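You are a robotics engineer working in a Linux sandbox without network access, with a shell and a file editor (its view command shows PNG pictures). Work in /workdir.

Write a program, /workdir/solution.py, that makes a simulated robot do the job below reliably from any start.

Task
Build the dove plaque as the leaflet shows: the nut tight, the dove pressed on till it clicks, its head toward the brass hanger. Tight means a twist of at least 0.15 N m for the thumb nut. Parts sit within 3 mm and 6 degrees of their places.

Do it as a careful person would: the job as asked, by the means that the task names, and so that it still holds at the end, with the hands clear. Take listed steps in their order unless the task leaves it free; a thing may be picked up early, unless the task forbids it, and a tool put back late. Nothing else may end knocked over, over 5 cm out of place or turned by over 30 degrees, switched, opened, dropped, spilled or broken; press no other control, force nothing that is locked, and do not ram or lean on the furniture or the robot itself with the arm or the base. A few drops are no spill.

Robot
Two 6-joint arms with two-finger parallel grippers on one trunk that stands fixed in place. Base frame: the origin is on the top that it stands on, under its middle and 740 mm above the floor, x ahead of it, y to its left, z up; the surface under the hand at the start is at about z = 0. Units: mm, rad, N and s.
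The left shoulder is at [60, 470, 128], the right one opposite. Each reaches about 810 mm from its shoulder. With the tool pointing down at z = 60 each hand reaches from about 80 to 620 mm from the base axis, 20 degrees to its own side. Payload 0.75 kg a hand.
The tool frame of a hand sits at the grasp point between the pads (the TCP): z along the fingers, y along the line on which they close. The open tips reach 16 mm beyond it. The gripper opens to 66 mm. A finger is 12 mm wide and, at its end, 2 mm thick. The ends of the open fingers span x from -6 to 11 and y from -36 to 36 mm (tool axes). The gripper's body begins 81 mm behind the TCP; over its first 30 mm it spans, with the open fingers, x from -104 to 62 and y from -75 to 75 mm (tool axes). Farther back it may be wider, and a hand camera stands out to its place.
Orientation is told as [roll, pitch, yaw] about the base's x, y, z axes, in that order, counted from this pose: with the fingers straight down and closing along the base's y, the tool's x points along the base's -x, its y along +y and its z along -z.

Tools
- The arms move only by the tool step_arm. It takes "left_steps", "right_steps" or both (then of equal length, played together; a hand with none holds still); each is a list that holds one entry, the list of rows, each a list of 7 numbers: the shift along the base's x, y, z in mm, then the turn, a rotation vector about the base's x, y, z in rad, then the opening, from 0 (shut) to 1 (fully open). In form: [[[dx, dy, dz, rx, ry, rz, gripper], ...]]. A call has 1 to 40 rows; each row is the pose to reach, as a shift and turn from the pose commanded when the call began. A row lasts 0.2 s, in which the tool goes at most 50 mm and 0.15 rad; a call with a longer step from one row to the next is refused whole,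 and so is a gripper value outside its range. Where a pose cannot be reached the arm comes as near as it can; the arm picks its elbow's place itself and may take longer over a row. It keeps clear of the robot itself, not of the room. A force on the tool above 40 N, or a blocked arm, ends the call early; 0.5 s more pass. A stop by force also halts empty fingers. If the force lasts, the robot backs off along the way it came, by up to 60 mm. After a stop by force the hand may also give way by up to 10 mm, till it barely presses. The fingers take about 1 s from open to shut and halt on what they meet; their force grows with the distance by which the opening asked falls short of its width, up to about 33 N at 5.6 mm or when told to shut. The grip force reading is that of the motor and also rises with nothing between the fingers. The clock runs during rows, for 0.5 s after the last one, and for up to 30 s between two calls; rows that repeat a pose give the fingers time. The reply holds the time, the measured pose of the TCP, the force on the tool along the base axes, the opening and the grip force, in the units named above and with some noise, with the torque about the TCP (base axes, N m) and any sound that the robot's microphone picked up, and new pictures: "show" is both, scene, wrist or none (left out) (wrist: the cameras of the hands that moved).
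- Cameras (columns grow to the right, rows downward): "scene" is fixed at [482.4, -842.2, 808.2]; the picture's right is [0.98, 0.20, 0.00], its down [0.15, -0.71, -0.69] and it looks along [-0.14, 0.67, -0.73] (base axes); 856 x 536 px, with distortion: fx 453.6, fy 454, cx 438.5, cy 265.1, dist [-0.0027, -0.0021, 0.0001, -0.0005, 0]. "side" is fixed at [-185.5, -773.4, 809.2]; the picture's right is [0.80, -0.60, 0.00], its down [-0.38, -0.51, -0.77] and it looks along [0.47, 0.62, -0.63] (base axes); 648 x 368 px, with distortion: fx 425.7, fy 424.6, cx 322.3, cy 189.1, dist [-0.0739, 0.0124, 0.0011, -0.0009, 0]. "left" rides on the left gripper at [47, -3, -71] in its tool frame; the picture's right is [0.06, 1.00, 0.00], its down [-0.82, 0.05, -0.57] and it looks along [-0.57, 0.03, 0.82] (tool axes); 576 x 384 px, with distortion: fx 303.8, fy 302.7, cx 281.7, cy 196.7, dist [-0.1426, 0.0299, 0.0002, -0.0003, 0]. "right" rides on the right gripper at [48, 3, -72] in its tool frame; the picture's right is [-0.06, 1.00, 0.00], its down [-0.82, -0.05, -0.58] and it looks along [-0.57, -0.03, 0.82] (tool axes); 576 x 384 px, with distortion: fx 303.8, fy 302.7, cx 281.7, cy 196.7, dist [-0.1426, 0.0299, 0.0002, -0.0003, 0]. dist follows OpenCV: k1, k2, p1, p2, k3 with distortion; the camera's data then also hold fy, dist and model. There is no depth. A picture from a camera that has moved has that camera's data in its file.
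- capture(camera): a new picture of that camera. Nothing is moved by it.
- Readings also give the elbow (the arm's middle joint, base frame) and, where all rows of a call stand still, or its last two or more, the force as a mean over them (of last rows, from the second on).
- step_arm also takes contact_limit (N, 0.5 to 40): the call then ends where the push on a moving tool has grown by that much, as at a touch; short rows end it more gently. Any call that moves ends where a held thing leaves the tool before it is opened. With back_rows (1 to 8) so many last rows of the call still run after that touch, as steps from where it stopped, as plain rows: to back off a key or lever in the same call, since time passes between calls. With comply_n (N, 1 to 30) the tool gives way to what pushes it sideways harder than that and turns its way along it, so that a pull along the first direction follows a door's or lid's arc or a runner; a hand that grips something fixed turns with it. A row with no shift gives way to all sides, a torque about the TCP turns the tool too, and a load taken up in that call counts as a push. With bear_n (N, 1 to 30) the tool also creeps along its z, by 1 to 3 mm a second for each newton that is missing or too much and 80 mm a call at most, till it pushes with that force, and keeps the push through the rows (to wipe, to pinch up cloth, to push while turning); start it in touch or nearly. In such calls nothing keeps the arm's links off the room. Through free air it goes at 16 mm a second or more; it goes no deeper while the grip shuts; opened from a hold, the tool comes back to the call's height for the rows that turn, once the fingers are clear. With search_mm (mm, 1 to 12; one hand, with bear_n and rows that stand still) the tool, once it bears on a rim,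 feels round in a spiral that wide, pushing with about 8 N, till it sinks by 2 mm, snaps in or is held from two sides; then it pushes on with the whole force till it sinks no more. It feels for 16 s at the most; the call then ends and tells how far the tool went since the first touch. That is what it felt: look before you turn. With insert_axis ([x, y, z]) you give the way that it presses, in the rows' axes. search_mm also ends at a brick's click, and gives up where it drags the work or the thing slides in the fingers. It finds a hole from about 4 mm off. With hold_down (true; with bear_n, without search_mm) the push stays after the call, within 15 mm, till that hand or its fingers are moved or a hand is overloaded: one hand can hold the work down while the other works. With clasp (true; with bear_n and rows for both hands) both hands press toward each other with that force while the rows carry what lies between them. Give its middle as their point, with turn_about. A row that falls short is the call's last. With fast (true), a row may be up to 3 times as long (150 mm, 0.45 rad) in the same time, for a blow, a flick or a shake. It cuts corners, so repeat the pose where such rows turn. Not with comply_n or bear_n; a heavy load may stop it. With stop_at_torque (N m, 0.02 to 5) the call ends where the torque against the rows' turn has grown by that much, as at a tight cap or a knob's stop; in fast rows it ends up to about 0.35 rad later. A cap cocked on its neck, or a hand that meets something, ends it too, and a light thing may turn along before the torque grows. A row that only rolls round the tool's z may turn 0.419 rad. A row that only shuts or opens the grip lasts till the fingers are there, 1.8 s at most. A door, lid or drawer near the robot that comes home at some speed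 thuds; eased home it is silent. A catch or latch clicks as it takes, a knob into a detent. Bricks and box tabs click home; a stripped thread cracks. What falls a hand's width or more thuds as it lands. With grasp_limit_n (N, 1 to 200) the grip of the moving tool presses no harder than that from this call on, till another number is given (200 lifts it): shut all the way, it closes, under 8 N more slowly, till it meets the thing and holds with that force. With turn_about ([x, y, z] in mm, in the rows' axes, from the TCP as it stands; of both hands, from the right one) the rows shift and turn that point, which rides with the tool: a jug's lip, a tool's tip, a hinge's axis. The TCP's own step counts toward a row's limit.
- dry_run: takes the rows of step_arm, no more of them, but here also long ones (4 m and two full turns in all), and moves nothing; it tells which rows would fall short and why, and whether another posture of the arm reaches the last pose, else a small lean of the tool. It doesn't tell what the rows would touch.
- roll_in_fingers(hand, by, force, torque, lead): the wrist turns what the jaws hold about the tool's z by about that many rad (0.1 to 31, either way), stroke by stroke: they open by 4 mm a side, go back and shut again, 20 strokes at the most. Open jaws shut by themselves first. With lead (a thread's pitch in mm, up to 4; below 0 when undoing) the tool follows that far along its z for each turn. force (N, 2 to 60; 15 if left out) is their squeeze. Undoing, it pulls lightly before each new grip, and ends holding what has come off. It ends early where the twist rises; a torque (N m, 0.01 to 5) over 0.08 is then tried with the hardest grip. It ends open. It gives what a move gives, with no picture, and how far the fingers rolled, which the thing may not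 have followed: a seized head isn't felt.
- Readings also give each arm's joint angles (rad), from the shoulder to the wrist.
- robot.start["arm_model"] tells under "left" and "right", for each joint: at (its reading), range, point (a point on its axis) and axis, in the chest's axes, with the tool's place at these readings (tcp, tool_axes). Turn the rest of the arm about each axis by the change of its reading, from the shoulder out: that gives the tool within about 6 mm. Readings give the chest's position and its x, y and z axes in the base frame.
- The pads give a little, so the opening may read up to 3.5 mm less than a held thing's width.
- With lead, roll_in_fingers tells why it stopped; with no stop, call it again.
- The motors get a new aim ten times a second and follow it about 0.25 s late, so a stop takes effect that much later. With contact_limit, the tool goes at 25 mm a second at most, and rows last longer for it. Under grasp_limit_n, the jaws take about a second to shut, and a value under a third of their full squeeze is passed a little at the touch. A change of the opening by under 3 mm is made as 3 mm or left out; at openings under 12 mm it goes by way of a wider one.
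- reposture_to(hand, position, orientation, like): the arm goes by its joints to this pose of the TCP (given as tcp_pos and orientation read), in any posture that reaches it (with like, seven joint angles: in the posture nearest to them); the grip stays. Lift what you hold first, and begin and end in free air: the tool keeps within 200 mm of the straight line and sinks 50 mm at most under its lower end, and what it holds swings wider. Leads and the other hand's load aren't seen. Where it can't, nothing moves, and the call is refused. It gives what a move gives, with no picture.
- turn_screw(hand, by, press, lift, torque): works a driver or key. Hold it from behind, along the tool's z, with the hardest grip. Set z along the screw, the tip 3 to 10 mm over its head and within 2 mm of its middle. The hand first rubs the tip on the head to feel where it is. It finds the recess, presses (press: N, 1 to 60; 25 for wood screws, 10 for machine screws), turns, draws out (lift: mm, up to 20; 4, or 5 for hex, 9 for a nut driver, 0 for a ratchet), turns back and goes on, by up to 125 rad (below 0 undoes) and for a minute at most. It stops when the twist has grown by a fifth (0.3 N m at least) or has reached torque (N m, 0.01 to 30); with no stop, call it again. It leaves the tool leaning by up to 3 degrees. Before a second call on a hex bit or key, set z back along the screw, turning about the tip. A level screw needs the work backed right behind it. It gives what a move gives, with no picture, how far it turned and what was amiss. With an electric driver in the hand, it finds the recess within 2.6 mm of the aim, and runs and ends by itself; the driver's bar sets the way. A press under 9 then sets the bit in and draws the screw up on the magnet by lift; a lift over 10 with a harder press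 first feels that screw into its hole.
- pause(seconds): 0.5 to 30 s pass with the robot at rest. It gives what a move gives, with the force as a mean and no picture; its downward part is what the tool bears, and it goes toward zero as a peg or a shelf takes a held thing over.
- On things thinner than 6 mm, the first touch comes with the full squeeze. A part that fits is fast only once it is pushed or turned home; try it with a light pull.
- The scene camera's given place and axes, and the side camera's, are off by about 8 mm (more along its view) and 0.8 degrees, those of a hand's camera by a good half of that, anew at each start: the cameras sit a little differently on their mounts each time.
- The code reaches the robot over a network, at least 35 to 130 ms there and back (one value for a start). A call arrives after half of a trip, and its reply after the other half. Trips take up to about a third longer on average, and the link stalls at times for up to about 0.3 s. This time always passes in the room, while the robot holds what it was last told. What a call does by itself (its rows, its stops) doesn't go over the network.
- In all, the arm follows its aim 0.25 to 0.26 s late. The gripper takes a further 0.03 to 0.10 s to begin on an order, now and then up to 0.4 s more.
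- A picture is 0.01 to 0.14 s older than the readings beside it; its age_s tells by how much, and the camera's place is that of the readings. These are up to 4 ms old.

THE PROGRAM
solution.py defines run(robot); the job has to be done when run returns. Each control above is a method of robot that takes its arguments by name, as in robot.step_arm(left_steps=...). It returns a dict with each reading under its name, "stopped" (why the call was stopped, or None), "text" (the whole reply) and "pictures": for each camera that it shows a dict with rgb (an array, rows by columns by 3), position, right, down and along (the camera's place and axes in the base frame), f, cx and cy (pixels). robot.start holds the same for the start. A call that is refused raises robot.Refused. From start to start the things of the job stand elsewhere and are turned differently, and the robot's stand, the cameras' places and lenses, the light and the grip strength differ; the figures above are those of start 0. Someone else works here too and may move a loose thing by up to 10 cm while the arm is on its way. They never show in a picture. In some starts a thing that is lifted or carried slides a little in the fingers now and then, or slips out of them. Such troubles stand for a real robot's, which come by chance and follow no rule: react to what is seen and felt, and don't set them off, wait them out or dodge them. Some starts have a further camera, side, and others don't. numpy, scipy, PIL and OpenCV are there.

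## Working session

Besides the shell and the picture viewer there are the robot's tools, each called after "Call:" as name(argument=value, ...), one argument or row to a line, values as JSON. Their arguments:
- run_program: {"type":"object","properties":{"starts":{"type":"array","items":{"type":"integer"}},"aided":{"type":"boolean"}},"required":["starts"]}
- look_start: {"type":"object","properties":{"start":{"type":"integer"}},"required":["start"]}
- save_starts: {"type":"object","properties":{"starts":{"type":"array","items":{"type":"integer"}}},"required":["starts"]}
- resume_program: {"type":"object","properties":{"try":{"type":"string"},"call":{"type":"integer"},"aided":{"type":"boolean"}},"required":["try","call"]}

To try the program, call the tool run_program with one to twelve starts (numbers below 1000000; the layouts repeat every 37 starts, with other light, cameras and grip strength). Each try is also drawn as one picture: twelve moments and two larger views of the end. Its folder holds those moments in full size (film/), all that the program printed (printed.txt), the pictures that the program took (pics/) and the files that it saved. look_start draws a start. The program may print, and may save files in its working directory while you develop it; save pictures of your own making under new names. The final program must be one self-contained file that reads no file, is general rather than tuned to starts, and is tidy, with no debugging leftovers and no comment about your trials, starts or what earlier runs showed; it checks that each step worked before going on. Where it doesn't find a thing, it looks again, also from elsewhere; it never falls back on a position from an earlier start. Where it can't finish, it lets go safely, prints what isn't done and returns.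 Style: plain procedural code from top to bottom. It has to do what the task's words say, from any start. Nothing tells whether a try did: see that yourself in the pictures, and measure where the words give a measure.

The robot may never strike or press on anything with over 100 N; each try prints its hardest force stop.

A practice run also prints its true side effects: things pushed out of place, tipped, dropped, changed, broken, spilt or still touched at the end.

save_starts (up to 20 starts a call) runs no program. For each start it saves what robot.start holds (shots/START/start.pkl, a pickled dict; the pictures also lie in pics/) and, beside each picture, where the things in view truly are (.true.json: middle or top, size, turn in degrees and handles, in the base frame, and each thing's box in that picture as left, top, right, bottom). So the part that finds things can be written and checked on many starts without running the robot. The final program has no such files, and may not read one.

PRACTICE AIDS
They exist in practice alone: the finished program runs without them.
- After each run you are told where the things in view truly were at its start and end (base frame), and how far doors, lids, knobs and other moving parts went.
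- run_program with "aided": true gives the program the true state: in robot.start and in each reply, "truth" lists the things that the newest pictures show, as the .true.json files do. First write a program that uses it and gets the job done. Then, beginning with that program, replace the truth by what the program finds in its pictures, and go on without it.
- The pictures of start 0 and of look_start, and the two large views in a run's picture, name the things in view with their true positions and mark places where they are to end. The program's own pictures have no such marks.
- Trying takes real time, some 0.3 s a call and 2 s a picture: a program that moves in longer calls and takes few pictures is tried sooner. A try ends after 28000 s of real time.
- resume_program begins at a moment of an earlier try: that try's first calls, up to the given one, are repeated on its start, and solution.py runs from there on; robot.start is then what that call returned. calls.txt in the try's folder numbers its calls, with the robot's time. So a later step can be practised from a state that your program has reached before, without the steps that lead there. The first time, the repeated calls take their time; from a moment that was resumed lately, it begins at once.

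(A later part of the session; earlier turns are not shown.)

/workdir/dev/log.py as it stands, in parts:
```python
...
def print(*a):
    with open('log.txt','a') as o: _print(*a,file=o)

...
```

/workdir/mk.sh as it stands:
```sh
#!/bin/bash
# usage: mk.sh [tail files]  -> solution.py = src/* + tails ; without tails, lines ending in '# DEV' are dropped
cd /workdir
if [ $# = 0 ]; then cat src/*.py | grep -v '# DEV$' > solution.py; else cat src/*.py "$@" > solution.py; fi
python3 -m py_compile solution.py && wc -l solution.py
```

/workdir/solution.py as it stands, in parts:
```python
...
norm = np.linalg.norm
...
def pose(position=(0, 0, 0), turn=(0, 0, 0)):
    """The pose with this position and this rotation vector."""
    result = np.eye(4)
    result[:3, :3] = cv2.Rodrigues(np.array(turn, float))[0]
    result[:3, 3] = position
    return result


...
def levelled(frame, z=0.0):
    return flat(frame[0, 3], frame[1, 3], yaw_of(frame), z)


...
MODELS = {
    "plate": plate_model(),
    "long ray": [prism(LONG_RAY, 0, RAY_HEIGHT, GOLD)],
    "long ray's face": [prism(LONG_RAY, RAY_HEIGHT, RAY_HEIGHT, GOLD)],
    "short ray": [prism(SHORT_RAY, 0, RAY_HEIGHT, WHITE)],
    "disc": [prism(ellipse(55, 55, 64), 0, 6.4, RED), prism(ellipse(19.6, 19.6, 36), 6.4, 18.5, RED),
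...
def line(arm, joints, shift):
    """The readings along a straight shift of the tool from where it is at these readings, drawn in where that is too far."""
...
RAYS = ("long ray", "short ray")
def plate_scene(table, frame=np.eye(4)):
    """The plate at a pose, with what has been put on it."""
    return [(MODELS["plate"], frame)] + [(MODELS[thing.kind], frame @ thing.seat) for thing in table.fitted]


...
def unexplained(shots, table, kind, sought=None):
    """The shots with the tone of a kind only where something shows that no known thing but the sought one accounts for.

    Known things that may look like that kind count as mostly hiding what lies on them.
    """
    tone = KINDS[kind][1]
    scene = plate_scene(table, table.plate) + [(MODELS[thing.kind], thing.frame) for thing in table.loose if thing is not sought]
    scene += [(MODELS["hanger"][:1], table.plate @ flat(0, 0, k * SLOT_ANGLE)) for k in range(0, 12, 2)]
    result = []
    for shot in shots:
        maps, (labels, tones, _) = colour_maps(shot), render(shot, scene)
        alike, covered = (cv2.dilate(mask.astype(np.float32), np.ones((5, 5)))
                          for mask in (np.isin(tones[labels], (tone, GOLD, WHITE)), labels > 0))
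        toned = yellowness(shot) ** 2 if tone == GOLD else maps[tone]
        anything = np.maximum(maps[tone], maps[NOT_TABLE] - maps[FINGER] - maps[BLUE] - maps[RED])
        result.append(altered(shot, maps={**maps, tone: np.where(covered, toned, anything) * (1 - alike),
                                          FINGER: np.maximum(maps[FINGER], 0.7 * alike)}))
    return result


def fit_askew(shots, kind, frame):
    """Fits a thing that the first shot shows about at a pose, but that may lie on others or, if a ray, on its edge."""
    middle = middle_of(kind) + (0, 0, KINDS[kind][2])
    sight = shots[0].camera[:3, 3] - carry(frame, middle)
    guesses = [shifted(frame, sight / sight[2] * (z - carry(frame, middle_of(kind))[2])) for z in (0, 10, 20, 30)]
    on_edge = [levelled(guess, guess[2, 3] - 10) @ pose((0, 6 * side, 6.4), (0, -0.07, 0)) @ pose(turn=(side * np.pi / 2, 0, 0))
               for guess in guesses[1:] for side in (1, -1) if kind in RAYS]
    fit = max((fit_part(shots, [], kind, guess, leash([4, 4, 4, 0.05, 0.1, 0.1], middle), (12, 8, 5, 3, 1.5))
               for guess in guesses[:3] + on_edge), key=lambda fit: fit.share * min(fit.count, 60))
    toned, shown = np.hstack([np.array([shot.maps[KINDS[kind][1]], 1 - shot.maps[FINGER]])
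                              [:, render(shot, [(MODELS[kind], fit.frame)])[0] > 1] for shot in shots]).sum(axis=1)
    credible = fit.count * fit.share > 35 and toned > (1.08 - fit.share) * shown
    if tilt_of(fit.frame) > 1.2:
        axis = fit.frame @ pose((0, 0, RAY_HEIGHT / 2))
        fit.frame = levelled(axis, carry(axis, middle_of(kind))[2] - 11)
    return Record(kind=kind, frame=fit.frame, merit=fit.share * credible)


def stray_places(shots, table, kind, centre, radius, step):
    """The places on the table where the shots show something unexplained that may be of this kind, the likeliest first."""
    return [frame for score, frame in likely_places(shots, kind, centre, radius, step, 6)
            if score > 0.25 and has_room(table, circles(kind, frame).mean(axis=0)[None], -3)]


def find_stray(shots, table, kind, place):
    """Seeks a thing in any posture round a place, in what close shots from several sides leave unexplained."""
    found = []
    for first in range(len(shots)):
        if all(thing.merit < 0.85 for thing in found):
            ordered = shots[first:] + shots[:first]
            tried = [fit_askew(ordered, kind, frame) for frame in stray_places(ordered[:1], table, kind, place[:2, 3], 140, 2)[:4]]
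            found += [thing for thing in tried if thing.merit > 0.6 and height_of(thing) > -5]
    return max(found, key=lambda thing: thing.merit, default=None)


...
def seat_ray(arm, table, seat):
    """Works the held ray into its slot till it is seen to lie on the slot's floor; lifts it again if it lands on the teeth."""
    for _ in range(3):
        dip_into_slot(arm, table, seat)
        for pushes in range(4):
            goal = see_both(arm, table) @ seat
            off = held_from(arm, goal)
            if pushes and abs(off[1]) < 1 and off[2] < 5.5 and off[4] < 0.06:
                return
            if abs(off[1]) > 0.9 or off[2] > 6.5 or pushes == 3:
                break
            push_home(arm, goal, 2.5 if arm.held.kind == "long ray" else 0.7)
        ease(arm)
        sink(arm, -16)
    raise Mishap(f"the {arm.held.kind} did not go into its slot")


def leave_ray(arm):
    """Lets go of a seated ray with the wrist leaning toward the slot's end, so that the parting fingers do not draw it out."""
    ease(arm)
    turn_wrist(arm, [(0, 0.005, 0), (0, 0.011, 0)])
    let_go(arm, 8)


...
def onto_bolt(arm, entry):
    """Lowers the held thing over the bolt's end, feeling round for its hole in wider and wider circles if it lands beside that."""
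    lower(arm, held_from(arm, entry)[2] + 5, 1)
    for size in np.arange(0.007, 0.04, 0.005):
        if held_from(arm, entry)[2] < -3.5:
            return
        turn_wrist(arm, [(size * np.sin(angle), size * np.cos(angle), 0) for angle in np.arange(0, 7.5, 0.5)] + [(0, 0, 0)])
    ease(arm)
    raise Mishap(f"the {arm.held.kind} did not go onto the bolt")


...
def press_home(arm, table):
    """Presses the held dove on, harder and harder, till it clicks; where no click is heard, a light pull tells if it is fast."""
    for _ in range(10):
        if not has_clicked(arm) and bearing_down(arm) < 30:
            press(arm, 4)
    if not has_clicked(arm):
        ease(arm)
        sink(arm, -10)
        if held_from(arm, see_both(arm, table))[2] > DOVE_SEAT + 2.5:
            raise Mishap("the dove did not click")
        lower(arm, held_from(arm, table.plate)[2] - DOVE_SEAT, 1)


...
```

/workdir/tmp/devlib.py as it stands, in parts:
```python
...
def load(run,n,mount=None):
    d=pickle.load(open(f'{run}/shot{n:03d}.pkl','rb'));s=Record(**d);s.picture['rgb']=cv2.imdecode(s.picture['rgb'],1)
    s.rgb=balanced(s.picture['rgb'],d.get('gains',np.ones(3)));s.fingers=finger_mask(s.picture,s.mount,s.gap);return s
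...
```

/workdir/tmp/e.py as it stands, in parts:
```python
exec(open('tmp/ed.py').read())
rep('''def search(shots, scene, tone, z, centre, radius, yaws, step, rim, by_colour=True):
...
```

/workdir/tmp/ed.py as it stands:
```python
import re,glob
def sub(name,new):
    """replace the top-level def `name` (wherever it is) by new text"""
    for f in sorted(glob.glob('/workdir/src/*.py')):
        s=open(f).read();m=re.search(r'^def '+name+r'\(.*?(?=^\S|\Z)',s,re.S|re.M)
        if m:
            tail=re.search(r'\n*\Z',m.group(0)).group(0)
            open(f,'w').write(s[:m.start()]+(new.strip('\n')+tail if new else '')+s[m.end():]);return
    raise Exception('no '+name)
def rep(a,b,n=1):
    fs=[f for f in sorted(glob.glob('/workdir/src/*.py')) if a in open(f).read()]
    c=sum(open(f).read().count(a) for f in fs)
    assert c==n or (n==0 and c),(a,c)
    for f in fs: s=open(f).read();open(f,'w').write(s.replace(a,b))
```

```bash
cd /workdir && python3 - <<'E'
exec(open('tmp/ed.py').read())
rep('''    scene = plate_scene(table, table.plate) + [(MODELS[thing.kind], thing.frame) for thing in table.loose if thing is not sought]
''','''    scene = plate_scene(table, table.plate)
    scene += [(MODELS[thing.kind], thing.frame) for thing in table.loose if thing is not sought]
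''')
rep('''    on_edge = [levelled(guess, guess[2, 3] - 10) @ pose((0, 6 * side, 6.4), (0, -0.07, 0)) @ pose(turn=(side * np.pi / 2, 0, 0))
               for guess in guesses[1:] for side in (1, -1) if kind in RAYS]''','''    on_edge = [levelled(guess, guess[2, 3] - 10) @ pose((0, 6 * side, 6.4), (0, -0.07, 0))
               @ pose(turn=(side * np.pi / 2, 0, 0)) for guess in guesses[1:] for side in (1, -1) if kind in RAYS]''')
rep('''            tried = [fit_askew(ordered, kind, frame) for frame in stray_places(ordered[:1], table, kind, place[:2, 3], 140, 2)[:4]]
''','''            frames = stray_places(ordered[:1], table, kind, place[:2, 3], 140, 2)[:4]
            tried = [fit_askew(ordered, kind, frame) for frame in frames]
''')
rep('''"""Works the held ray into its slot till it is seen to lie on the slot's floor; lifts it again if it lands on the teeth."""''','''"""Works the held ray down till it is seen to lie on its slot's floor; lifts it again if it lands on the teeth."""''')
rep('''"""Lets go of a seated ray with the wrist leaning toward the slot's end, so that the parting fingers do not draw it out."""''','''"""Lets go of a seated ray, the wrist leaning toward the slot's end so that the parting fingers do not draw it out."""''')
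rep('''"""Lowers the held thing over the bolt's end, feeling round for its hole in wider and wider circles if it lands beside that."""''','''"""Lowers the held thing over the bolt's end, feeling for its hole in widening circles if it lands beside that."""''')
rep('''"""Presses the held dove on, harder and harder, till it clicks; where no click is heard, a light pull tells if it is fast."""''','''"""Presses the held dove on, ever harder, till it clicks; where no click is heard, a light pull tells if it is fast."""''')
E
./mk.sh; awk 'length>125' solution.py | wc -l; cp solution.py old/final_v1.py
cat > tmp/chk.py <<'E'
# checks pasted "truly, at the end" lines (stdin) against the assembly geometry
import re,sys,numpy as np
def check(line):
    T=[(m[1].strip(),np.array(eval(m[2])),float(m[3])) for m in re.finditer(r'([a-z ]+) middle (\[.*?\]), turned (\S+) degrees',line.split('):',1)[1])]
    d=lambda a:np.array([np.cos(np.radians(a)),np.sin(np.radians(a))]);w=lambda a:(a+180)%360-180
    _,c,y=[t for t in T if t[0]=='back plate'][0];ax=c[:2]-22*d(y+90);E=[];slots=set()
    for n,p,a in T:
        if 'ray' in n:
            off=0 if n[0]=='l' else 30;k=round(w(a-y-off)/60);g=y+off+60*k;slots.add((n,k%6))
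            E.append((np.linalg.norm(np.r_[p[:2]-ax-(87.3 if n[0]=='l' else 71.3)*d(g),p[2]-15]),abs(w(a-g))))
        elif n=='clamp disc': E.append((np.linalg.norm(p-[*ax,30]),0))
        elif n=='thumb nut': E.append((np.linalg.norm(p-[*ax,44]),0))
        elif n=='wooden dove': E.append((np.linalg.norm(p-[*(ax-2.3*d(y+90)),62]),abs(w(a-y))))
    return 'parts %d slots %d worst %.1f mm %.0f deg'%(len(E),len(slots),*np.max(E,axis=0))
if __name__=='__main__':
    for l in sys.stdin:
        if 'at the end' in l: print(check(l))
E
ls runs/065_start2042 | grep -v -E "^(shot|ck)"
```

```text
2094 solution.py
1
calls.pkl
calls.txt
film
film.png
log.txt
pics
printed.txt
sends.pkl
solution.py
```

Call:
run_program(
  starts=[5000,5001,5002,5003,5004,5005,5006,5007,5008,5009,5010,5011],
)

```text
start 5000: the program ran to its end; ended at 1540 s after 791 calls; force stops 0; side effects: none; picture: runs/066_start5000/film.png
truly, at the start (base frame, mm): back plate middle [279.0, 46.0, 31.0], turned -124.0 degrees; long ray middle [351.0, 505.0, 6.0], turned -14.0 degrees; long ray middle [195.0, 298.0, 6.0], turned 178.0 degrees; long ray middle [304.0, 389.0, 6.0], turned -42.0 degrees; long ray middle [421.0, 161.0, 6.0], turned -33.0 degrees; long ray middle [309.0, 210.0, 6.0], turned 0.0 degrees; long ray middle [359.0, 278.0, 6.0], turned -35.0 degrees; short ray middle [95.0, 101.0, 6.0], turned -45.0 degrees; short ray middle [246.0, -108.0, 6.0], turned -12.0 degrees; short ray middle [184.0, -184.0, 6.0], turned 25.0 degrees; short ray middle [84.0, -45.0, 6.0], turned 104.0 degrees; short ray middle [43.0, -214.0, 6.0], turned -29.0 degrees; short ray middle [162.0, -255.0, 6.0], turned -24.0 degrees; clamp disc middle [-53.0, -299.0, 9.0],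 turned 115.0 degrees; thumb nut middle [162.0, -61.0, 6.0], turned 105.0 degrees; wooden dove middle [664.0, 364.0, 9.0], turned -81.0 degrees
truly, at the end (base frame, mm): back plate middle [234.0, -9.0, 31.0], turned -102.0 degrees; long ray middle [194.0, -90.0, 15.0], turned -102.0 degrees; long ray middle [231.0, 81.0, 15.0], turned 78.0 degrees; long ray middle [129.0, -31.0, 15.0], turned -162.0 degrees; long ray middle [295.0, 23.0, 15.0], turned 18.0 degrees; long ray middle [277.0, -63.0, 15.0], turned -42.0 degrees; long ray middle [147.0, 54.0, 15.0], turned 138.0 degrees; short ray middle [142.0, 11.0, 15.0], turned 168.0 degrees; short ray middle [282.0, -19.0, 15.0], turned -12.0 degrees; short ray middle [234.0, -72.0, 15.0], turned -72.0 degrees; short ray middle [260.0, 49.0, 15.0], turned 48.0 degrees; short ray middle [190.0, 64.0, 15.0], turned 108.0 degrees; short ray middle [164.0, -57.0, 15.0], turned -132.0 degrees; clamp disc middle [212.0, -4.0, 30.0], turned 51.0 degrees; thumb nut middle [212.0, -4.0, 44.0], turned 112.0 degrees; wooden dove middle [210.0, -4.0, 62.0], turned -102.0 degrees
The plaque is built.

start 5001: the program ran to its end; ended at 1960 s after 1108 calls; force stops 0; side effects: none; picture: runs/066_start5001/film.png
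truly, at the start (base frame, mm): back plate middle [387.0, -11.0, 31.0], turned 73.0 degrees; long ray middle [472.0, 206.0, 6.0], turned -94.0 degrees; long ray middle [272.0, 163.0, 6.0], turned 16.0 degrees; long ray middle [322.0, 366.0, 6.0], turned -166.0 degrees; long ray middle [318.0, 242.0, 6.0], turned -171.0 degrees; long ray middle [418.0, 194.0, 6.0], turned 100.0 degrees; long ray middle [549.0, 234.0, 6.0], turned 104.0 degrees; short ray middle [582.0, -349.0, 6.0], turned -87.0 degrees; short ray middle [237.0, -461.0, 6.0], turned -36.0 degrees; short ray middle [196.0, -253.0, 6.0], turned 68.0 degrees; short ray middle [332.0, -385.0, 6.0], turned -52.0 degrees; short ray middle [396.0, -202.0, 6.0], turned 62.0 degrees; short ray middle [460.0, -299.0, 6.0], turned 14.0 degrees; clamp disc middle [567.0, -535.0, 9.0], turned -142.0 degrees; thumb nut middle [189.0, -116.0, 6.0], turned 170.0 degrees; wooden dove middle [502.0, 426.0, 9.0], turned 70.0 degrees
truly, at the end (base frame, mm): back plate middle [219.0, -30.0, 31.0], turned -124.0 degrees; long ray middle [239.0, -97.0, 15.0], turned -64.0 degrees; long ray middle [162.0, 61.0, 15.0], turned 116.0 degrees; long ray middle [152.0, -90.0, 15.0], turned -124.0 degrees; long ray middle [288.0, -25.0, 15.0], turned -4.0 degrees; long ray middle [249.0, 55.0, 15.0], turned 56.0 degrees; long ray middle [114.0, -12.0, 15.0], turned 176.0 degrees; short ray middle [195.0, -89.0, 15.0], turned -95.0 degrees; short ray middle [137.0, -49.0, 15.0], turned -154.0 degrees; short ray middle [141.0, 22.0, 15.0], turned 147.0 degrees; short ray middle [206.0, 53.0, 15.0], turned 86.0 degrees; short ray middle [260.0, -58.0, 15.0], turned -34.0 degrees; short ray middle [265.0, 13.0, 15.0], turned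 26.0 degrees; clamp disc middle [200.0, -18.0, 30.0], turned 89.0 degrees; thumb nut middle [201.0, -18.0, 44.0], turned -118.0 degrees; wooden dove middle [199.0, -17.0, 62.0], turned -125.0 degrees
The plaque is built.

start 5002: the program ran to its end; ended at 1439 s after 736 calls; force stops 0; side effects: none; picture: runs/066_start5002/film.png
truly, at the start (base frame, mm): back plate middle [432.0, -114.0, 31.0], turned -87.0 degrees; long ray middle [313.0, 90.0, 6.0], turned 55.0 degrees; long ray middle [204.0, 307.0, 6.0], turned 112.0 degrees; long ray middle [310.0, 257.0, 6.0], turned -8.0 degrees; long ray middle [449.0, 57.0, 6.0], turned -111.0 degrees; long ray middle [481.0, 153.0, 6.0], turned 2.0 degrees; long ray middle [380.0, 198.0, 6.0], turned 4.0 degrees; short ray middle [223.0, -229.0, 6.0], turned -136.0 degrees; short ray middle [91.0, -235.0, 6.0], turned 23.0 degrees; short ray middle [490.0, -413.0, 6.0], turned 75.0 degrees; short ray middle [235.0, -8.0, 6.0], turned -83.0 degrees; short ray middle [335.0, -358.0, 6.0], turned 140.0 degrees; short ray middle [639.0, -387.0, 6.0], turned 78.0 degrees; clamp disc middle [370.0, -544.0, 9.0], turned 105.0 degrees; thumb nut middle [413.0, -330.0, 6.0], turned 116.0 degrees; wooden dove middle [487.0, 361.0, 9.0], turned -149.0 degrees
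truly, at the end (base frame, mm): back plate middle [240.0, 1.0, 31.0], turned -102.0 degrees; long ray middle [283.0, -53.0, 15.0], turned -42.0 degrees; long ray middle [153.0, 64.0, 15.0], turned 138.0 degrees; long ray middle [199.0, -80.0, 15.0], turned -102.0 degrees; long ray middle [237.0, 91.0, 15.0], turned 77.0 degrees; long ray middle [135.0, -21.0, 15.0], turned -162.0 degrees; long ray middle [301.0, 33.0, 15.0], turned 18.0 degrees; short ray middle [267.0, 59.0, 15.0], turned 48.0 degrees; short ray middle [170.0, -47.0, 15.0], turned -133.0 degrees; short ray middle [197.0, 74.0, 15.0], turned 107.0 degrees; short ray middle [148.0, 21.0, 15.0], turned 168.0 degrees; short ray middle [240.0, -62.0, 15.0], turned -71.0 degrees; short ray middle [288.0, -9.0, 15.0], turned -12.0 degrees; clamp disc middle [218.0, 6.0, 30.0], turned 176.0 degrees; thumb nut middle [218.0, 6.0, 44.0], turned 146.0 degrees; wooden dove middle [216.0, 6.0, 62.0], turned -102.0 degrees
The plaque is built.

start 5003: the program ran to its end; ended at 1498 s after 814 calls; force stops 0; side effects: none; picture: runs/066_start5003/film.png
truly, at the start (base frame, mm): back plate middle [367.0, 84.0, 31.0], turned -106.0 degrees; long ray middle [276.0, 248.0, 6.0], turned -23.0 degrees; long ray middle [448.0, 510.0, 6.0], turned -28.0 degrees; long ray middle [257.0, 344.0, 6.0], turned 143.0 degrees; long ray middle [454.0, 229.0, 6.0], turned -34.0 degrees; long ray middle [569.0, 358.0, 6.0], turned -95.0 degrees; long ray middle [408.0, 404.0, 6.0], turned -130.0 degrees; short ray middle [179.0, -379.0, 6.0], turned -6.0 degrees; short ray middle [262.0, -223.0, 6.0], turned -73.0 degrees; short ray middle [384.0, -86.0, 6.0], turned -53.0 degrees; short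 ray middle [266.0, -75.0, 6.0], turned -25.0 degrees; short ray middle [25.0, -102.0, 6.0], turned -70.0 degrees; short ray middle [159.0, -185.0, 6.0], turned 166.0 degrees; clamp disc middle [356.0, -287.0, 9.0], turned 78.0 degrees; thumb nut middle [162.0, -109.0, 6.0], turned -84.0 degrees; wooden dove middle [623.0, 511.0, 9.0], turned -61.0 degrees
truly, at the end (base frame, mm): back plate middle [224.0, 5.0, 31.0], turned -133.0 degrees; long ray middle [183.0, 104.0, 15.0], turned 107.0 degrees; long ray middle [268.0, 83.0, 15.0], turned 46.0 degrees; long ray middle [293.0, -1.0, 15.0], turned -14.0 degrees; long ray middle [148.0, -43.0, 15.0], turned -133.0 degrees; long ray middle [123.0, 40.0, 15.0], turned 167.0 degrees; long ray middle [233.0, -64.0, 15.0], turned -73.0 degrees; short ray middle [191.0, -49.0, 15.0], turned -103.0 degrees; short ray middle [156.0, 69.0, 15.0], turned 136.0 degrees; short ray middle [224.0, 89.0, 15.0], turned 76.0 degrees; short ray middle [139.0, 0.0, 15.0], turned -163.0 degrees; short ray middle [277.0, 41.0, 15.0], turned 16.0 degrees; short ray middle [259.0, -29.0, 15.0], turned -43.0 degrees; clamp disc middle [207.0, 20.0, 30.0], turned 96.0 degrees; thumb nut middle [208.0, 20.0, 44.0], turned -123.0 degrees; wooden dove middle [206.0, 22.0, 62.0], turned -133.0 degrees
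The plaque is built.

start 5004: the program ran to its end; ended at 1789 s after 989 calls; force stops 0; side effects: none; picture: runs/066_start5004/film.png
truly, at the start (base frame, mm): back plate middle [378.0, 37.0, 31.0], turned -79.0 degrees; long ray middle [240.0, 238.0, 6.0], turned -44.0 degrees; long ray middle [80.0, 126.0, 6.0], turned -55.0 degrees; long ray middle [72.0, 323.0, 6.0], turned 23.0 degrees; long ray middle [361.0, 192.0, 6.0], turned 12.0 degrees; long ray middle [356.0, 305.0, 6.0], turned 98.0 degrees; long ray middle [451.0, 244.0, 6.0], turned -94.0 degrees; short ray middle [203.0, -314.0, 6.0], turned -34.0 degrees; short ray middle [176.0, -80.0, 6.0], turned 28.0 degrees; short ray middle [275.0, -184.0, 6.0], turned 101.0 degrees; short ray middle [181.0, 43.0, 6.0], turned 117.0 degrees; short ray middle [497.0, -216.0, 6.0], turned -97.0 degrees; short ray middle [355.0, -144.0, 6.0], turned -13.0 degrees; clamp disc middle [639.0, -305.0, 9.0], turned -129.0 degrees; thumb nut middle [340.0, -209.0, 6.0], turned 135.0 degrees; wooden dove middle [429.0, 387.0, 9.0], turned 96.0 degrees
truly, at the end (base frame, mm): back plate middle [231.0, -11.0, 31.0], turned -114.0 degrees; long ray middle [175.0, -82.0, 15.0], turned -114.0 degrees; long ray middle [160.0, 68.0, 15.0], turned 126.0 degrees; long ray middle [124.0, -11.0, 15.0], turned -174.0 degrees; long ray middle [262.0, -74.0, 15.0], turned -55.0 degrees; long ray middle [247.0, 77.0, 15.0], turned 66.0 degrees; long ray middle [298.0, 6.0, 15.0], turned 6.0 degrees; short ray middle [204.0, 69.0, 15.0], turned 95.0 degrees; short ray middle [276.0, -32.0, 15.0], turned -24.0 degrees; short ray middle [269.0, 39.0, 15.0], turned 36.0 degrees; short ray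 middle [153.0, -44.0, 15.0], turned -144.0 degrees; short ray middle [146.0, 27.0, 15.0], turned 156.0 degrees; short ray middle [218.0, -74.0, 15.0], turned -85.0 degrees; clamp disc middle [210.0, -3.0, 30.0], turned -74.0 degrees; thumb nut middle [211.0, -2.0, 44.0], turned 117.0 degrees; wooden dove middle [209.0, -1.0, 62.0], turned -115.0 degrees
The plaque is built.

start 5005: the program ran to its end; ended at 1780 s after 925 calls; force stops 0; side effects: none; picture: runs/066_start5005/film.png
truly, at the start (base frame, mm): back plate middle [302.0, -60.0, 31.0], turned -88.0 degrees; long ray middle [196.0, 81.0, 6.0], turned 31.0 degrees; long ray middle [119.0, 139.0, 6.0], turned -177.0 degrees; long ray middle [395.0, 190.0, 6.0], turned -166.0 degrees; long ray middle [351.0, 119.0, 6.0], turned 21.0 degrees; long ray middle [275.0, 267.0, 6.0], turned 116.0 degrees; long ray middle [110.0, 281.0, 6.0], turned -100.0 degrees; short ray middle [144.0, -349.0, 6.0], turned 80.0 degrees; short ray middle [631.0, -522.0, 6.0], turned -1.0 degrees; short ray middle [383.0, -274.0, 6.0], turned -100.0 degrees; short ray middle [132.0, -166.0, 6.0], turned 66.0 degrees; short ray middle [534.0, -126.0, 6.0], turned 128.0 degrees; short ray middle [462.0, -426.0, 6.0], turned 8.0 degrees; clamp disc middle [613.0, -380.0, 9.0], turned -87.0 degrees; thumb nut middle [323.0, -351.0, 6.0], turned -174.0 degrees; wooden dove middle [426.0, 307.0, 9.0], turned 90.0 degrees
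truly, at the end (base frame, mm): back plate middle [264.0, 9.0, 31.0], turned -96.0 degrees; long ray middle [233.0, -76.0, 15.0], turned -96.0 degrees; long ray middle [313.0, -39.0, 15.0], turned -35.0 degrees; long ray middle [162.0, -25.0, 15.0], turned -156.0 degrees; long ray middle [172.0, 63.0, 15.0], turned 142.0 degrees; long ray middle [322.0, 48.0, 15.0], turned 26.0 degrees; long ray middle [250.0, 98.0, 15.0], turned 84.0 degrees; short ray middle [284.0, 69.0, 15.0], turned 54.0 degrees; short ray middle [212.0, 76.0, 15.0], turned 115.0 degrees; short ray middle [200.0, -47.0, 15.0], turned -126.0 degrees; short ray middle [171.0, 18.0, 15.0], turned 174.0 degrees; short ray middle [313.0, 4.0, 15.0], turned -6.0 degrees; short ray middle [272.0, -54.0, 15.0], turned -65.0 degrees; clamp disc middle [242.0, 11.0, 30.0], turned -23.0 degrees; thumb nut middle [242.0, 11.0, 44.0], turned -148.0 degrees; wooden dove middle [240.0, 11.0, 62.0], turned -96.0 degrees
The plaque is built.

start 5006: the program ran to its end; ended at 1731 s after 930 calls; force stops 0; side effects: none; picture: runs/066_start5006/film.png
truly, at the start (base frame, mm): back plate middle [212.0, 25.0, 31.0], turned 84.0 degrees; long ray middle [170.0, 192.0, 6.0], turned 14.0 degrees; long ray middle [187.0, 258.0, 6.0], turned 14.0 degrees; long ray middle [25.0, 210.0, 6.0], turned 99.0 degrees; long ray middle [389.0, 312.0, 6.0], turned 117.0 degrees; long ray middle [438.0, 109.0, 6.0], turned -115.0 degrees; long ray middle [304.0, 293.0, 6.0], turned 147.0 degrees; short ray middle [567.0, -175.0, 6.0], turned -11.0 degrees; short ray middle [204.0, -170.0, 6.0], turned 43.0 degrees; short ray middle [469.0, -193.0, 6.0], turned -125.0 degrees; short ray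 middle [355.0, -159.0, 6.0], turned 20.0 degrees; short ray middle [441.0, -54.0, 6.0], turned -116.0 degrees; short ray middle [325.0, -303.0, 6.0], turned -142.0 degrees; clamp disc middle [491.0, -421.0, 9.0], turned 160.0 degrees; thumb nut middle [436.0, -314.0, 6.0], turned 110.0 degrees; wooden dove middle [277.0, 437.0, 9.0], turned -48.0 degrees
truly, at the end (base frame, mm): back plate middle [195.0, -11.0, 31.0], turned 91.0 degrees; long ray middle [140.0, 31.0, 15.0], turned 151.0 degrees; long ray middle [143.0, -56.0, 15.0], turned -148.0 degrees; long ray middle [215.0, 77.0, 15.0], turned 92.0 degrees; long ray middle [294.0, -52.0, 15.0], turned -29.0 degrees; long ray middle [220.0, -98.0, 15.0], turned -88.0 degrees; long ray middle [291.0, 36.0, 15.0], turned 32.0 degrees; short ray middle [179.0, 50.0, 15.0], turned 122.0 degrees; short ray middle [183.0, -73.0, 15.0], turned -118.0 degrees; short ray middle [146.0, -13.0, 15.0], turned -178.0 degrees; short ray middle [251.0, 52.0, 15.0], turned 62.0 degrees; short ray middle [288.0, -8.0, 15.0], turned 2.0 degrees; short ray middle [255.0, -71.0, 15.0], turned -57.0 degrees; clamp disc middle [216.0, -11.0, 30.0], turned -119.0 degrees; thumb nut middle [217.0, -11.0, 44.0], turned 126.0 degrees; wooden dove middle [219.0, -11.0, 62.0], turned 91.0 degrees
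The plaque is built.

start 5007: the program ran to its end; ended at 1499 s after 772 calls; force stops 0; side effects: none; picture: runs/066_start5007/film.png
truly, at the start (base frame, mm): back plate middle [347.0, -29.0, 31.0], turned -120.0 degrees; long ray middle [146.0, 212.0, 6.0], turned -70.0 degrees; long ray middle [250.0, 245.0, 6.0], turned 55.0 degrees; long ray middle [266.0, 404.0, 6.0], turned -121.0 degrees; long ray middle [361.0, 135.0, 6.0], turned -18.0 degrees; long ray middle [371.0, 199.0, 6.0], turned -16.0 degrees; long ray middle [434.0, 239.0, 6.0], turned -10.0 degrees; short ray middle [208.0, -237.0, 6.0], turned 80.0 degrees; short ray middle [84.0, -246.0, 6.0], turned 52.0 degrees; short ray middle [228.0, -324.0, 6.0], turned 13.0 degrees; short ray middle [116.0, -11.0, 6.0], turned -64.0 degrees; short ray middle [410.0, -305.0, 6.0], turned -71.0 degrees; short ray middle [342.0, -212.0, 6.0], turned -170.0 degrees; clamp disc middle [438.0, -507.0, 9.0], turned 106.0 degrees; thumb nut middle [170.0, -548.0, 6.0], turned -12.0 degrees; wooden dove middle [492.0, 339.0, 9.0], turned -146.0 degrees
truly, at the end (base frame, mm): back plate middle [241.0, -17.0, 31.0], turned -100.0 degrees; long ray middle [152.0, 42.0, 15.0], turned 141.0 degrees; long ray middle [302.0, 17.0, 15.0], turned 20.0 degrees; long ray middle [235.0, 73.0, 15.0], turned 80.0 degrees; long ray middle [138.0, -44.0, 15.0], turned -159.0 degrees; long ray middle [287.0, -69.0, 15.0], turned -40.0 degrees; long ray middle [205.0, -99.0, 15.0], turned -99.0 degrees; short ray middle [195.0, 54.0, 15.0], turned 110.0 degrees; short ray middle [149.0, -1.0, 15.0], turned 171.0 degrees; short ray middle [290.0, -25.0, 15.0], turned -10.0 degrees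; short ray middle [265.0, 42.0, 15.0], turned 50.0 degrees; short ray middle [174.0, -68.0, 15.0], turned -130.0 degrees; short ray middle [244.0, -80.0, 15.0], turned -70.0 degrees; clamp disc middle [219.0, -13.0, 30.0], turned -177.0 degrees; thumb nut middle [219.0, -13.0, 44.0], turned 52.0 degrees; wooden dove middle [217.0, -13.0, 62.0], turned -99.0 degrees
The plaque is built.

start 5008: the program ran to its end; ended at 2154 s after 1103 calls; force stops 0; side effects: none; picture: runs/066_start5008/film.png
truly, at the start (base frame, mm): back plate middle [350.0, 13.0, 31.0], turned 2.0 degrees; long ray middle [148.0, 90.0, 6.0], turned -110.0 degrees; long ray middle [269.0, 272.0, 6.0], turned -11.0 degrees; long ray middle [233.0, 441.0, 6.0], turned 155.0 degrees; long ray middle [429.0, 200.0, 6.0], turned -16.0 degrees; long ray middle [438.0, 271.0, 6.0], turned -10.0 degrees; long ray middle [346.0, 339.0, 6.0], turned 4.0 degrees; short ray middle [227.0, -346.0, 6.0], turned -65.0 degrees; short ray middle [77.0, -114.0, 6.0], turned 8.0 degrees; short ray middle [184.0, -33.0, 6.0], turned 9.0 degrees; short ray middle [231.0, -148.0, 6.0], turned -160.0 degrees; short ray middle [450.0, -188.0, 6.0], turned -51.0 degrees; short ray middle [306.0, -237.0, 6.0], turned 84.0 degrees; clamp disc middle [422.0, -359.0, 9.0], turned 51.0 degrees; thumb nut middle [77.0, -324.0, 6.0], turned -105.0 degrees; wooden dove middle [513.0, 413.0, 9.0], turned 8.0 degrees
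truly, at the end (base frame, mm): back plate middle [220.0, 28.0, 31.0], turned 16.0 degrees; long ray middle [163.0, 68.0, 15.0], turned 136.0 degrees; long ray middle [310.0, 31.0, 15.0], turned 16.0 degrees; long ray middle [142.0, -17.0, 15.0], turned -164.0 degrees; long ray middle [205.0, -78.0, 15.0], turned -104.0 degrees; long ray middle [247.0, 92.0, 15.0], turned 76.0 degrees; long ray middle [288.0, -55.0, 15.0], turned -45.0 degrees; short ray middle [157.0, 25.0, 15.0], turned 166.0 degrees; short ray middle [276.0, 58.0, 15.0], turned 46.0 degrees; short ray middle [207.0, 76.0, 15.0], turned 105.0 degrees; short ray middle [176.0, -44.0, 15.0], turned -134.0 degrees; short ray middle [246.0, -62.0, 15.0], turned -74.0 degrees; short ray middle [296.0, -10.0, 15.0], turned -14.0 degrees; clamp disc middle [226.0, 7.0, 30.0], turned 92.0 degrees; thumb nut middle [226.0, 7.0, 44.0], turned -121.0 degrees; wooden dove middle [227.0, 5.0, 62.0], turned 16.0 degrees
The plaque is built.

start 5009: the program ran to its end; ended at 1502 s after 765 calls; force stops 0; side effects: none; picture: runs/066_start5009/film.png
truly, at the start (base frame, mm): back plate middle [402.0, 28.0, 31.0], turned -102.0 degrees; long ray middle [293.0, 180.0, 6.0], turned -10.0 degrees; long ray middle [350.0, 273.0, 6.0], turned 55.0 degrees; long ray middle [154.0, 237.0, 6.0], turned 53.0 degrees; long ray middle [468.0, 176.0, 6.0], turned -29.0 degrees; long ray middle [488.0, 284.0, 6.0], turned -11.0 degrees; long ray middle [597.0, 281.0, 6.0], turned 76.0 degrees; short ray middle [308.0, -80.0, 6.0], turned 159.0 degrees; short ray middle [233.0, 55.0, 6.0], turned -124.0 degrees; short ray middle [133.0, -62.0, 6.0], turned -92.0 degrees; short ray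 middle [295.0, -335.0, 6.0], turned 74.0 degrees; short ray middle [406.0, -149.0, 6.0], turned 175.0 degrees; short ray middle [278.0, -485.0, 6.0], turned 39.0 degrees; clamp disc middle [78.0, -284.0, 9.0], turned -97.0 degrees; thumb nut middle [411.0, -376.0, 6.0], turned -24.0 degrees; wooden dove middle [514.0, 441.0, 9.0], turned 174.0 degrees
truly, at the end (base frame, mm): back plate middle [233.0, 9.0, 31.0], turned -101.0 degrees; long ray middle [128.0, -15.0, 15.0], turned -161.0 degrees; long ray middle [194.0, -72.0, 15.0], turned -102.0 degrees; long ray middle [145.0, 71.0, 15.0], turned 139.0 degrees; long ray middle [294.0, 41.0, 15.0], turned 18.0 degrees; long ray middle [229.0, 99.0, 15.0], turned 78.0 degrees; long ray middle [277.0, -44.0, 15.0], turned -41.0 degrees; short ray middle [188.0, 82.0, 15.0], turned 108.0 degrees; short ray middle [141.0, 28.0, 15.0], turned 169.0 degrees; short ray middle [259.0, 67.0, 15.0], turned 48.0 degrees; short ray middle [234.0, -54.0, 15.0], turned -71.0 degrees; short ray middle [281.0, 0.0, 15.0], turned -11.0 degrees; short ray middle [164.0, -40.0, 15.0], turned -131.0 degrees; clamp disc middle [211.0, 13.0, 30.0], turned -121.0 degrees; thumb nut middle [211.0, 13.0, 44.0], turned 35.0 degrees; wooden dove middle [209.0, 14.0, 62.0], turned -102.0 degrees
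The plaque is built.

start 5010: the program ran to its end; ended at 1680 s after 947 calls; force stops 0; side effects: none; picture: runs/066_start5010/film.png
truly, at the start (base frame, mm): back plate middle [349.0, -12.0, 31.0], turned -101.0 degrees; long ray middle [194.0, 185.0, 6.0], turned -20.0 degrees; long ray middle [432.0, 280.0, 6.0], turned -16.0 degrees; long ray middle [399.0, 392.0, 6.0], turned 53.0 degrees; long ray middle [371.0, 188.0, 6.0], turned -126.0 degrees; long ray middle [288.0, 293.0, 6.0], turned 100.0 degrees; long ray middle [564.0, 302.0, 6.0], turned 96.0 degrees; short ray middle [208.0, -154.0, 6.0], turned -13.0 degrees; short ray middle [310.0, -315.0, 6.0], turned -106.0 degrees; short ray middle [14.0, -137.0, 6.0], turned -125.0 degrees; short ray middle [345.0, -193.0, 6.0], turned 28.0 degrees; short ray middle [251.0, -341.0, 6.0], turned -94.0 degrees; short ray middle [437.0, -263.0, 6.0], turned 124.0 degrees; clamp disc middle [483.0, -465.0, 9.0], turned 26.0 degrees; thumb nut middle [181.0, -270.0, 6.0], turned -2.0 degrees; wooden dove middle [578.0, 426.0, 9.0], turned -8.0 degrees
truly, at the end (base frame, mm): back plate middle [237.0, -10.0, 31.0], turned -98.0 degrees; long ray middle [284.0, -61.0, 15.0], turned -38.0 degrees; long ray middle [296.0, 26.0, 15.0], turned 22.0 degrees; long ray middle [146.0, 46.0, 15.0], turned 142.0 degrees; long ray middle [134.0, -40.0, 15.0], turned -158.0 degrees; long ray middle [227.0, 79.0, 15.0], turned 82.0 degrees; long ray middle [203.0, -94.0, 15.0], turned -98.0 degrees; short ray middle [171.0, -63.0, 15.0], turned -128.0 degrees; short ray middle [241.0, -74.0, 15.0], turned -68.0 degrees; short ray middle [259.0, 49.0, 15.0], turned 52.0 degrees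; short ray middle [286.0, -17.0, 15.0], turned -8.0 degrees; short ray middle [145.0, 3.0, 15.0], turned 172.0 degrees; short ray middle [189.0, 59.0, 15.0], turned 112.0 degrees; clamp disc middle [215.0, -7.0, 30.0], turned 97.0 degrees; thumb nut middle [215.0, -7.0, 44.0], turned 2.0 degrees; wooden dove middle [213.0, -7.0, 62.0], turned -98.0 degrees
The plaque is built.

start 5011: the program ran to its end; ended at 1652 s after 856 calls; force stops 0; side effects: none; picture: runs/066_start5011/film.png
truly, at the start (base frame, mm): back plate middle [339.0, -45.0, 31.0], turned -80.0 degrees; long ray middle [210.0, 56.0, 6.0], turned -170.0 degrees; long ray middle [142.0, 149.0, 6.0], turned 37.0 degrees; long ray middle [411.0, 342.0, 6.0], turned -91.0 degrees; long ray middle [429.0, 122.0, 6.0], turned 167.0 degrees; long ray middle [177.0, 282.0, 6.0], turned 95.0 degrees; long ray middle [277.0, 162.0, 6.0], turned -1.0 degrees; short ray middle [361.0, -387.0, 6.0], turned -124.0 degrees; short ray middle [140.0, -135.0, 6.0], turned -37.0 degrees; short ray middle [242.0, -244.0, 6.0], turned -104.0 degrees; short ray middle [354.0, -170.0, 6.0], turned -175.0 degrees; short ray middle [447.0, -208.0, 6.0], turned 170.0 degrees; short ray middle [498.0, -274.0, 6.0], turned 20.0 degrees; clamp disc middle [604.0, -399.0, 9.0], turned 56.0 degrees; thumb nut middle [352.0, -288.0, 6.0], turned 115.0 degrees; wooden dove middle [249.0, 450.0, 9.0], turned 5.0 degrees
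truly, at the end (base frame, mm): back plate middle [241.0, 14.0, 31.0], turned -95.0 degrees; long ray middle [228.0, 103.0, 15.0], turned 84.0 degrees; long ray middle [299.0, 52.0, 15.0], turned 23.0 degrees; long ray middle [141.0, -22.0, 15.0], turned -153.0 degrees; long ray middle [212.0, -71.0, 15.0], turned -95.0 degrees; long ray middle [291.0, -35.0, 15.0], turned -35.0 degrees; long ray middle [148.0, 66.0, 15.0], turned 145.0 degrees; short ray middle [178.0, -42.0, 15.0], turned -125.0 degrees; short ray middle [260.0, 75.0, 15.0], turned 55.0 degrees; short ray middle [190.0, 81.0, 15.0], turned 115.0 degrees; short ray middle [291.0, 10.0, 15.0], turned -5.0 degrees; short ray middle [250.0, -49.0, 15.0], turned -65.0 degrees; short ray middle [148.0, 22.0, 15.0], turned 175.0 degrees; clamp disc middle [220.0, 16.0, 30.0], turned 140.0 degrees; thumb nut middle [219.0, 16.0, 44.0], turned 147.0 degrees; wooden dove middle [217.0, 16.0, 62.0], turned -95.0 degrees
The plaque is built.
```

```bash
cd /workdir && head -c 700 runs/066_start5000/calls.txt; echo; tail -n 12 runs/066_start5000/calls.txt | cut -c1-260; ls runs/066_start5000 runs/066_start5000/film; ls runs/066_start5000/pics | wc -l; for r in runs/066_*; do echo $r $(grep -c -i "left the tool" $r/calls.txt) $(grep -c -i "snap" $r/calls.txt) $(grep -c -i "pause" $r/calls.txt); done
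```

```text
1 4.8 s step_arm
2 11.6 s step_arm
3 11.8 s capture
4 13.6 s step_arm
5 13.7 s capture
6 15.4 s step_arm
7 15.5 s capture
8 17.1 s step_arm
9 17.3 s capture
10 18.9 s step_arm
11 19.0 s capture
12 21.1 s step_arm
13 21.2 s capture
14 23.4 s step_arm
15 23.6 s capture
16 29.8 s step_arm
17 30.0 s capture
18 31.9 s step_arm
19 32.0 s capture
20 33.7 s step_arm
21 33.9 s capture
22 35.5 s step_arm
23 35.7 s capture
24 37.3 s step_arm
25 37.5 s capture
26 39.5 s step_arm
27 39.6 s capture
28 41.9 s step_arm
29 42.0 s capture
30 51.0 s step_arm
31 52.4 s step_arm
32 52.5 s capture
33 57.4 s step_arm
34 57.6 s capture
35 60.3 s step_arm
36 60.4 s capture
37 63.4 s step_arm
38 63.5 s capture
39 69.
780 1521.5 s step_arm
781 1522.6 s step_arm
782 1523.6 s step_arm
783 1524.6 s step_arm
784 1525.7 s step_arm
785 1526.7 s step_arm
786 1528.5 s step_arm
787 1529.6 s step_arm
788 1531.2 s step_arm
789 1532.4 s step_arm
790 1532.5 s capture
791 1540.1 s step_arm
runs/066_start5000:
calls.txt
film
film.png
pics
printed.txt
solution.py

runs/066_start5000/film:
00_0s.png
01_57s.png
02_100s.png
03_168s.png
04_238s.png
05_366s.png
06_513s.png
07_758s.png
08_890s.png
09_1098s.png
10_1293s.png
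11_1540s.png
280
runs/066_start5000 0 0 65
runs/066_start5001 0 0 185
runs/066_start5002 0 0 25
runs/066_start5003 0 0 70
runs/066_start5004 0 0 110
runs/066_start5005 0 0 90
runs/066_start5006 0 0 85
runs/066_start5007 0 0 45
runs/066_start5008 0 0 35
runs/066_start5009 0 0 35
runs/066_start5010 0 0 145
runs/066_start5011 0 0 45
```

View /workdir/runs/066_start5008/film.png

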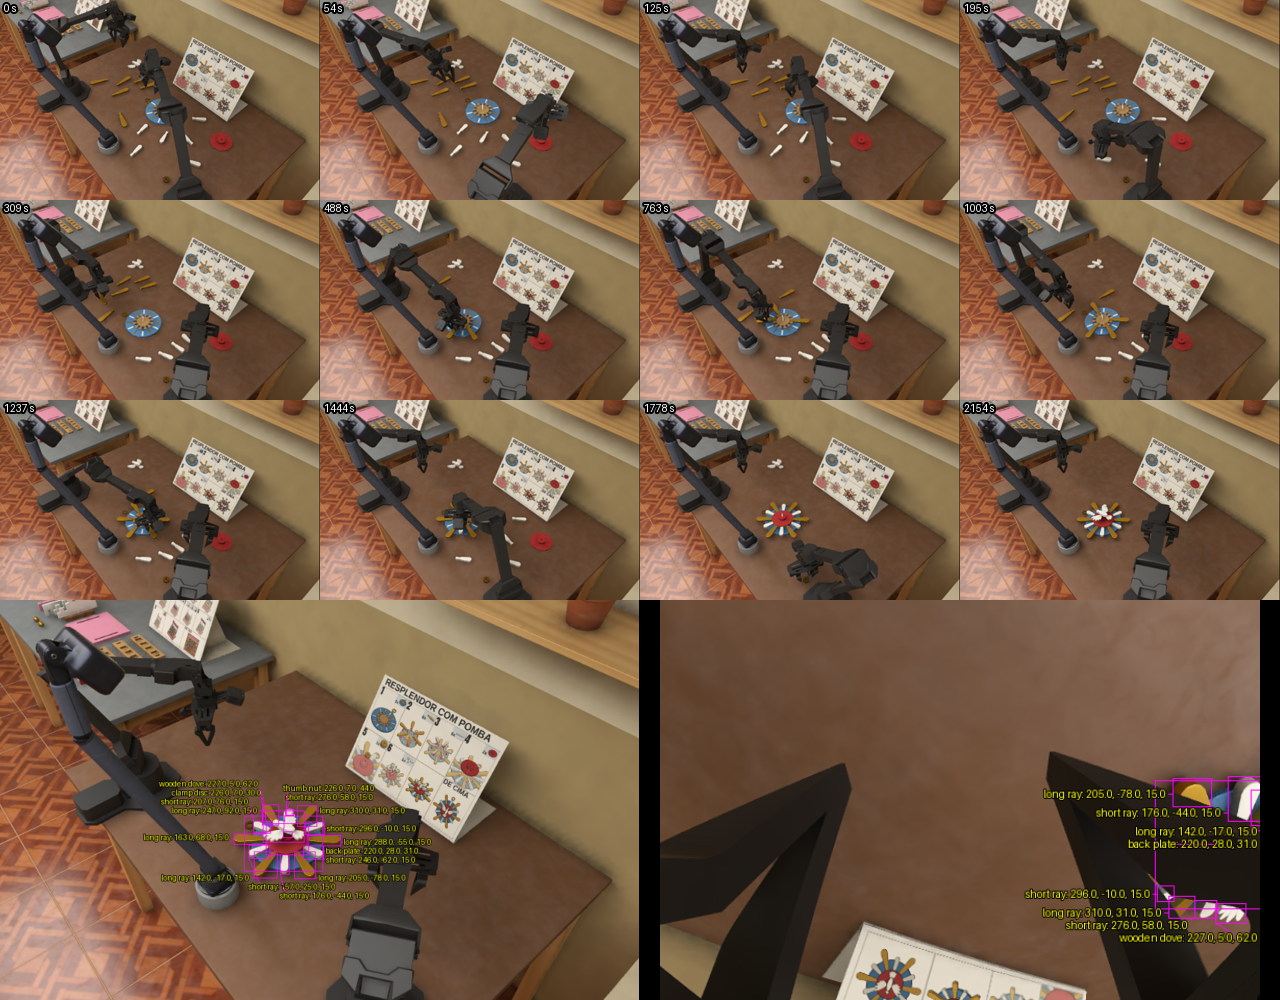

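```bash
cd /workdir && sed -n 1,75p src/50_arms.py; cat tmp/tw.py; python3 - <<'E'
import pickle,glob
f=sorted(glob.glob('/workdir/runs/065_start2016/shot*.pkl'))[-8]
for t in pickle.load(open(f,'rb'))['truth']:
    if 'nut' in t['name'] or 'plate' in t['name']: print(t)
E
ls dev
```

```text
# ---------------------------------------------------------------- moving the arms
# A joint trails its command, by its load and by its friction. An arm's record keeps how far
# each command leads at present (lead) and which way each joint went last (ways).

BLOCKED = 13.0


def true_tool(arm, joints):
    """Where the tool truly is at these readings."""
    return arm.stand @ tool_pose(arm.hand, joints + arm.errors)


def aim(arm, tool):
    """The readings at which the tool truly has this pose."""
    return wrap(joint_angles(arm.hand, inv(arm.stand) @ tool) - arm.errors)


def reach_of(arm, frame):
    return norm(frame[:2, 3] - SHOULDER[arm.hand][:2])


def trail(arm, joints, ways):
    """By how much the commands have to lead for the joints to get to these readings, going these ways."""
    reach = reach_of(arm, tool_pose(arm.hand, joints)) / 1000
    return (np.array([0, -51 * reach, -7, 0, 0, 0]) + ways * np.array([3, 3 + 35 * reach, 5, 2, 4, 2])) / 1000


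def take_readings(arm, reply):
    arm.reply = reply
    arm.joints = read_joints(reply, arm.hand)
    arm.tool = true_tool(arm, arm.joints)
    arm.gap = reply[arm.hand + "_finger_gap"]
    arm.heard += str(reply.get("heard", ""))


def row_count(arm, here, there, step):
    """In how many rows the joints get from here to there if the tool goes at most that far in each."""
    tools = [tool_pose(arm.hand, joints) for joints in np.linspace(here, there, 7)]
    strides = np.array([six(inv(a) @ b) for a, b in zip(tools, tools[1:])])
    return int(6 * max(norm(strides[:, :3], axis=1).max() / step, norm(strides[:, 3:], axis=1).max() / 0.14)) + 1


def as_rows(arm, commands):
    base = tool_pose(arm.hand, arm.joints + arm.lead)
    tools = [tool_pose(arm.hand, joints) for joints in commands]
    rows = [np.r_[tool[:3, 3] - base[:3, 3], six(tool @ inv(base))[3:], arm.grip].tolist() for tool in tools]
    return {arm.hand + "_steps": [rows]}


def note_stop(arm):
    """After a stop the command rests where the arm has come to rest."""
    arm.ways = np.zeros(6)
    arm.lead = trail(arm, arm.joints, arm.ways)


def send(arm, commands):
    """Plays joint commands, each as one row or as few as will do."""
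    path = []
    for here, there in zip([arm.joints + arm.lead] + commands, commands):
        path += list(np.linspace(here, there, row_count(arm, here, there, 46) + 1)[1:])
    for first in range(0, len(path), 40):
        part = path[first:first + 40]
        take_readings(arm, arm.robot.step_arm(**as_rows(arm, part)))
        if arm.reply["stopped"]:
            note_stop(arm)
            raise Mishap(f"the {arm.hand} arm was stopped: {arm.reply['stopped']}")
        arm.lead = part[-1] - arm.joints
        if "out of reach" in arm.reply["text"]:
            arm.lead = trail(arm, arm.joints, arm.ways)
            print("  SHORT", arm.robot.calls, arm.reply["text"].split("out of reach")[1].split(chr(10))[0][-90:])  # DEV


def move_joints(arm, stations, step=42.0):
    """Goes through a list of readings. After a long way, where the joints have got to tells their lead anew."""
    start, commands = arm.joints, []
exec(open('/workdir/tmp/devlib.py').read())
for r in sys.argv[1:]:
    r='runs/'+r;C=calls(r);cur=[];print(r);on=False
    for i,(n,kw,x) in enumerate(C):
        if n=='step_arm' and 'stop_at_torque' in kw:
            h='left' if 'left_steps' in kw else 'right'
            if x['stopped']: on=True
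            if on: print('| roll',i,'q6 %.2f'%read_joints(x,h)[5],'stop' if x['stopped'] else 'free','z %.1f'%x[h+'_tcp_pos'][2],'grip',x[h+'_gripper_force'])
        if on and n=='capture' and x.get('truth'):
            print('  ',{t['name'][:5]:t['yaw'] for t in x['truth'] if t['name'] in('thumb nut','back plate','clamp disc')},end=' ')
        if n=='pause':
            cur.append((-np.array(x[h+'_moment'])@tool_pose(h,read_joints(x,h))[:3,2],x[h+'_contact_force'][2],x[h+'_tcp_pos'][2],read_joints(x,h)[5]))
            if len(cur)==5:
                if on: print('(%.2f F%.0f z%.1f q%.3f)'%tuple(np.mean(cur,axis=0)),end=' ')
                cur=[]
    print()
{'name': 'back plate', 'centre': [240.0, -4.0, 31.0], 'size': [190.0, 234.0, 61.0], 'yaw': -104.0, 'tilt': 0, 'foot_top_z': [0.0, 61.0]}
{'name': 'thumb nut', 'centre': [219.0, 1.0, 45.0], 'size': [28.0, 28.0, 11.0], 'yaw': -50.0, 'tilt': 0, 'foot_top_z': [40.0, 51.0]}
exp1.py
exp2.py
exp3.py
exp4.py
exp5.py
exp6.py
exp7.py
exp8.py
exp9.py
log.py
resume.py
t_cfg.py
t_dr.py
t_drop.py
t_dropcfg.py
t_dry.py
t_near.py
t_one.py
t_probe.py
t_rays_only.py
t_rel.py
t_rel2.py
t_release.py
t_ring.py
```

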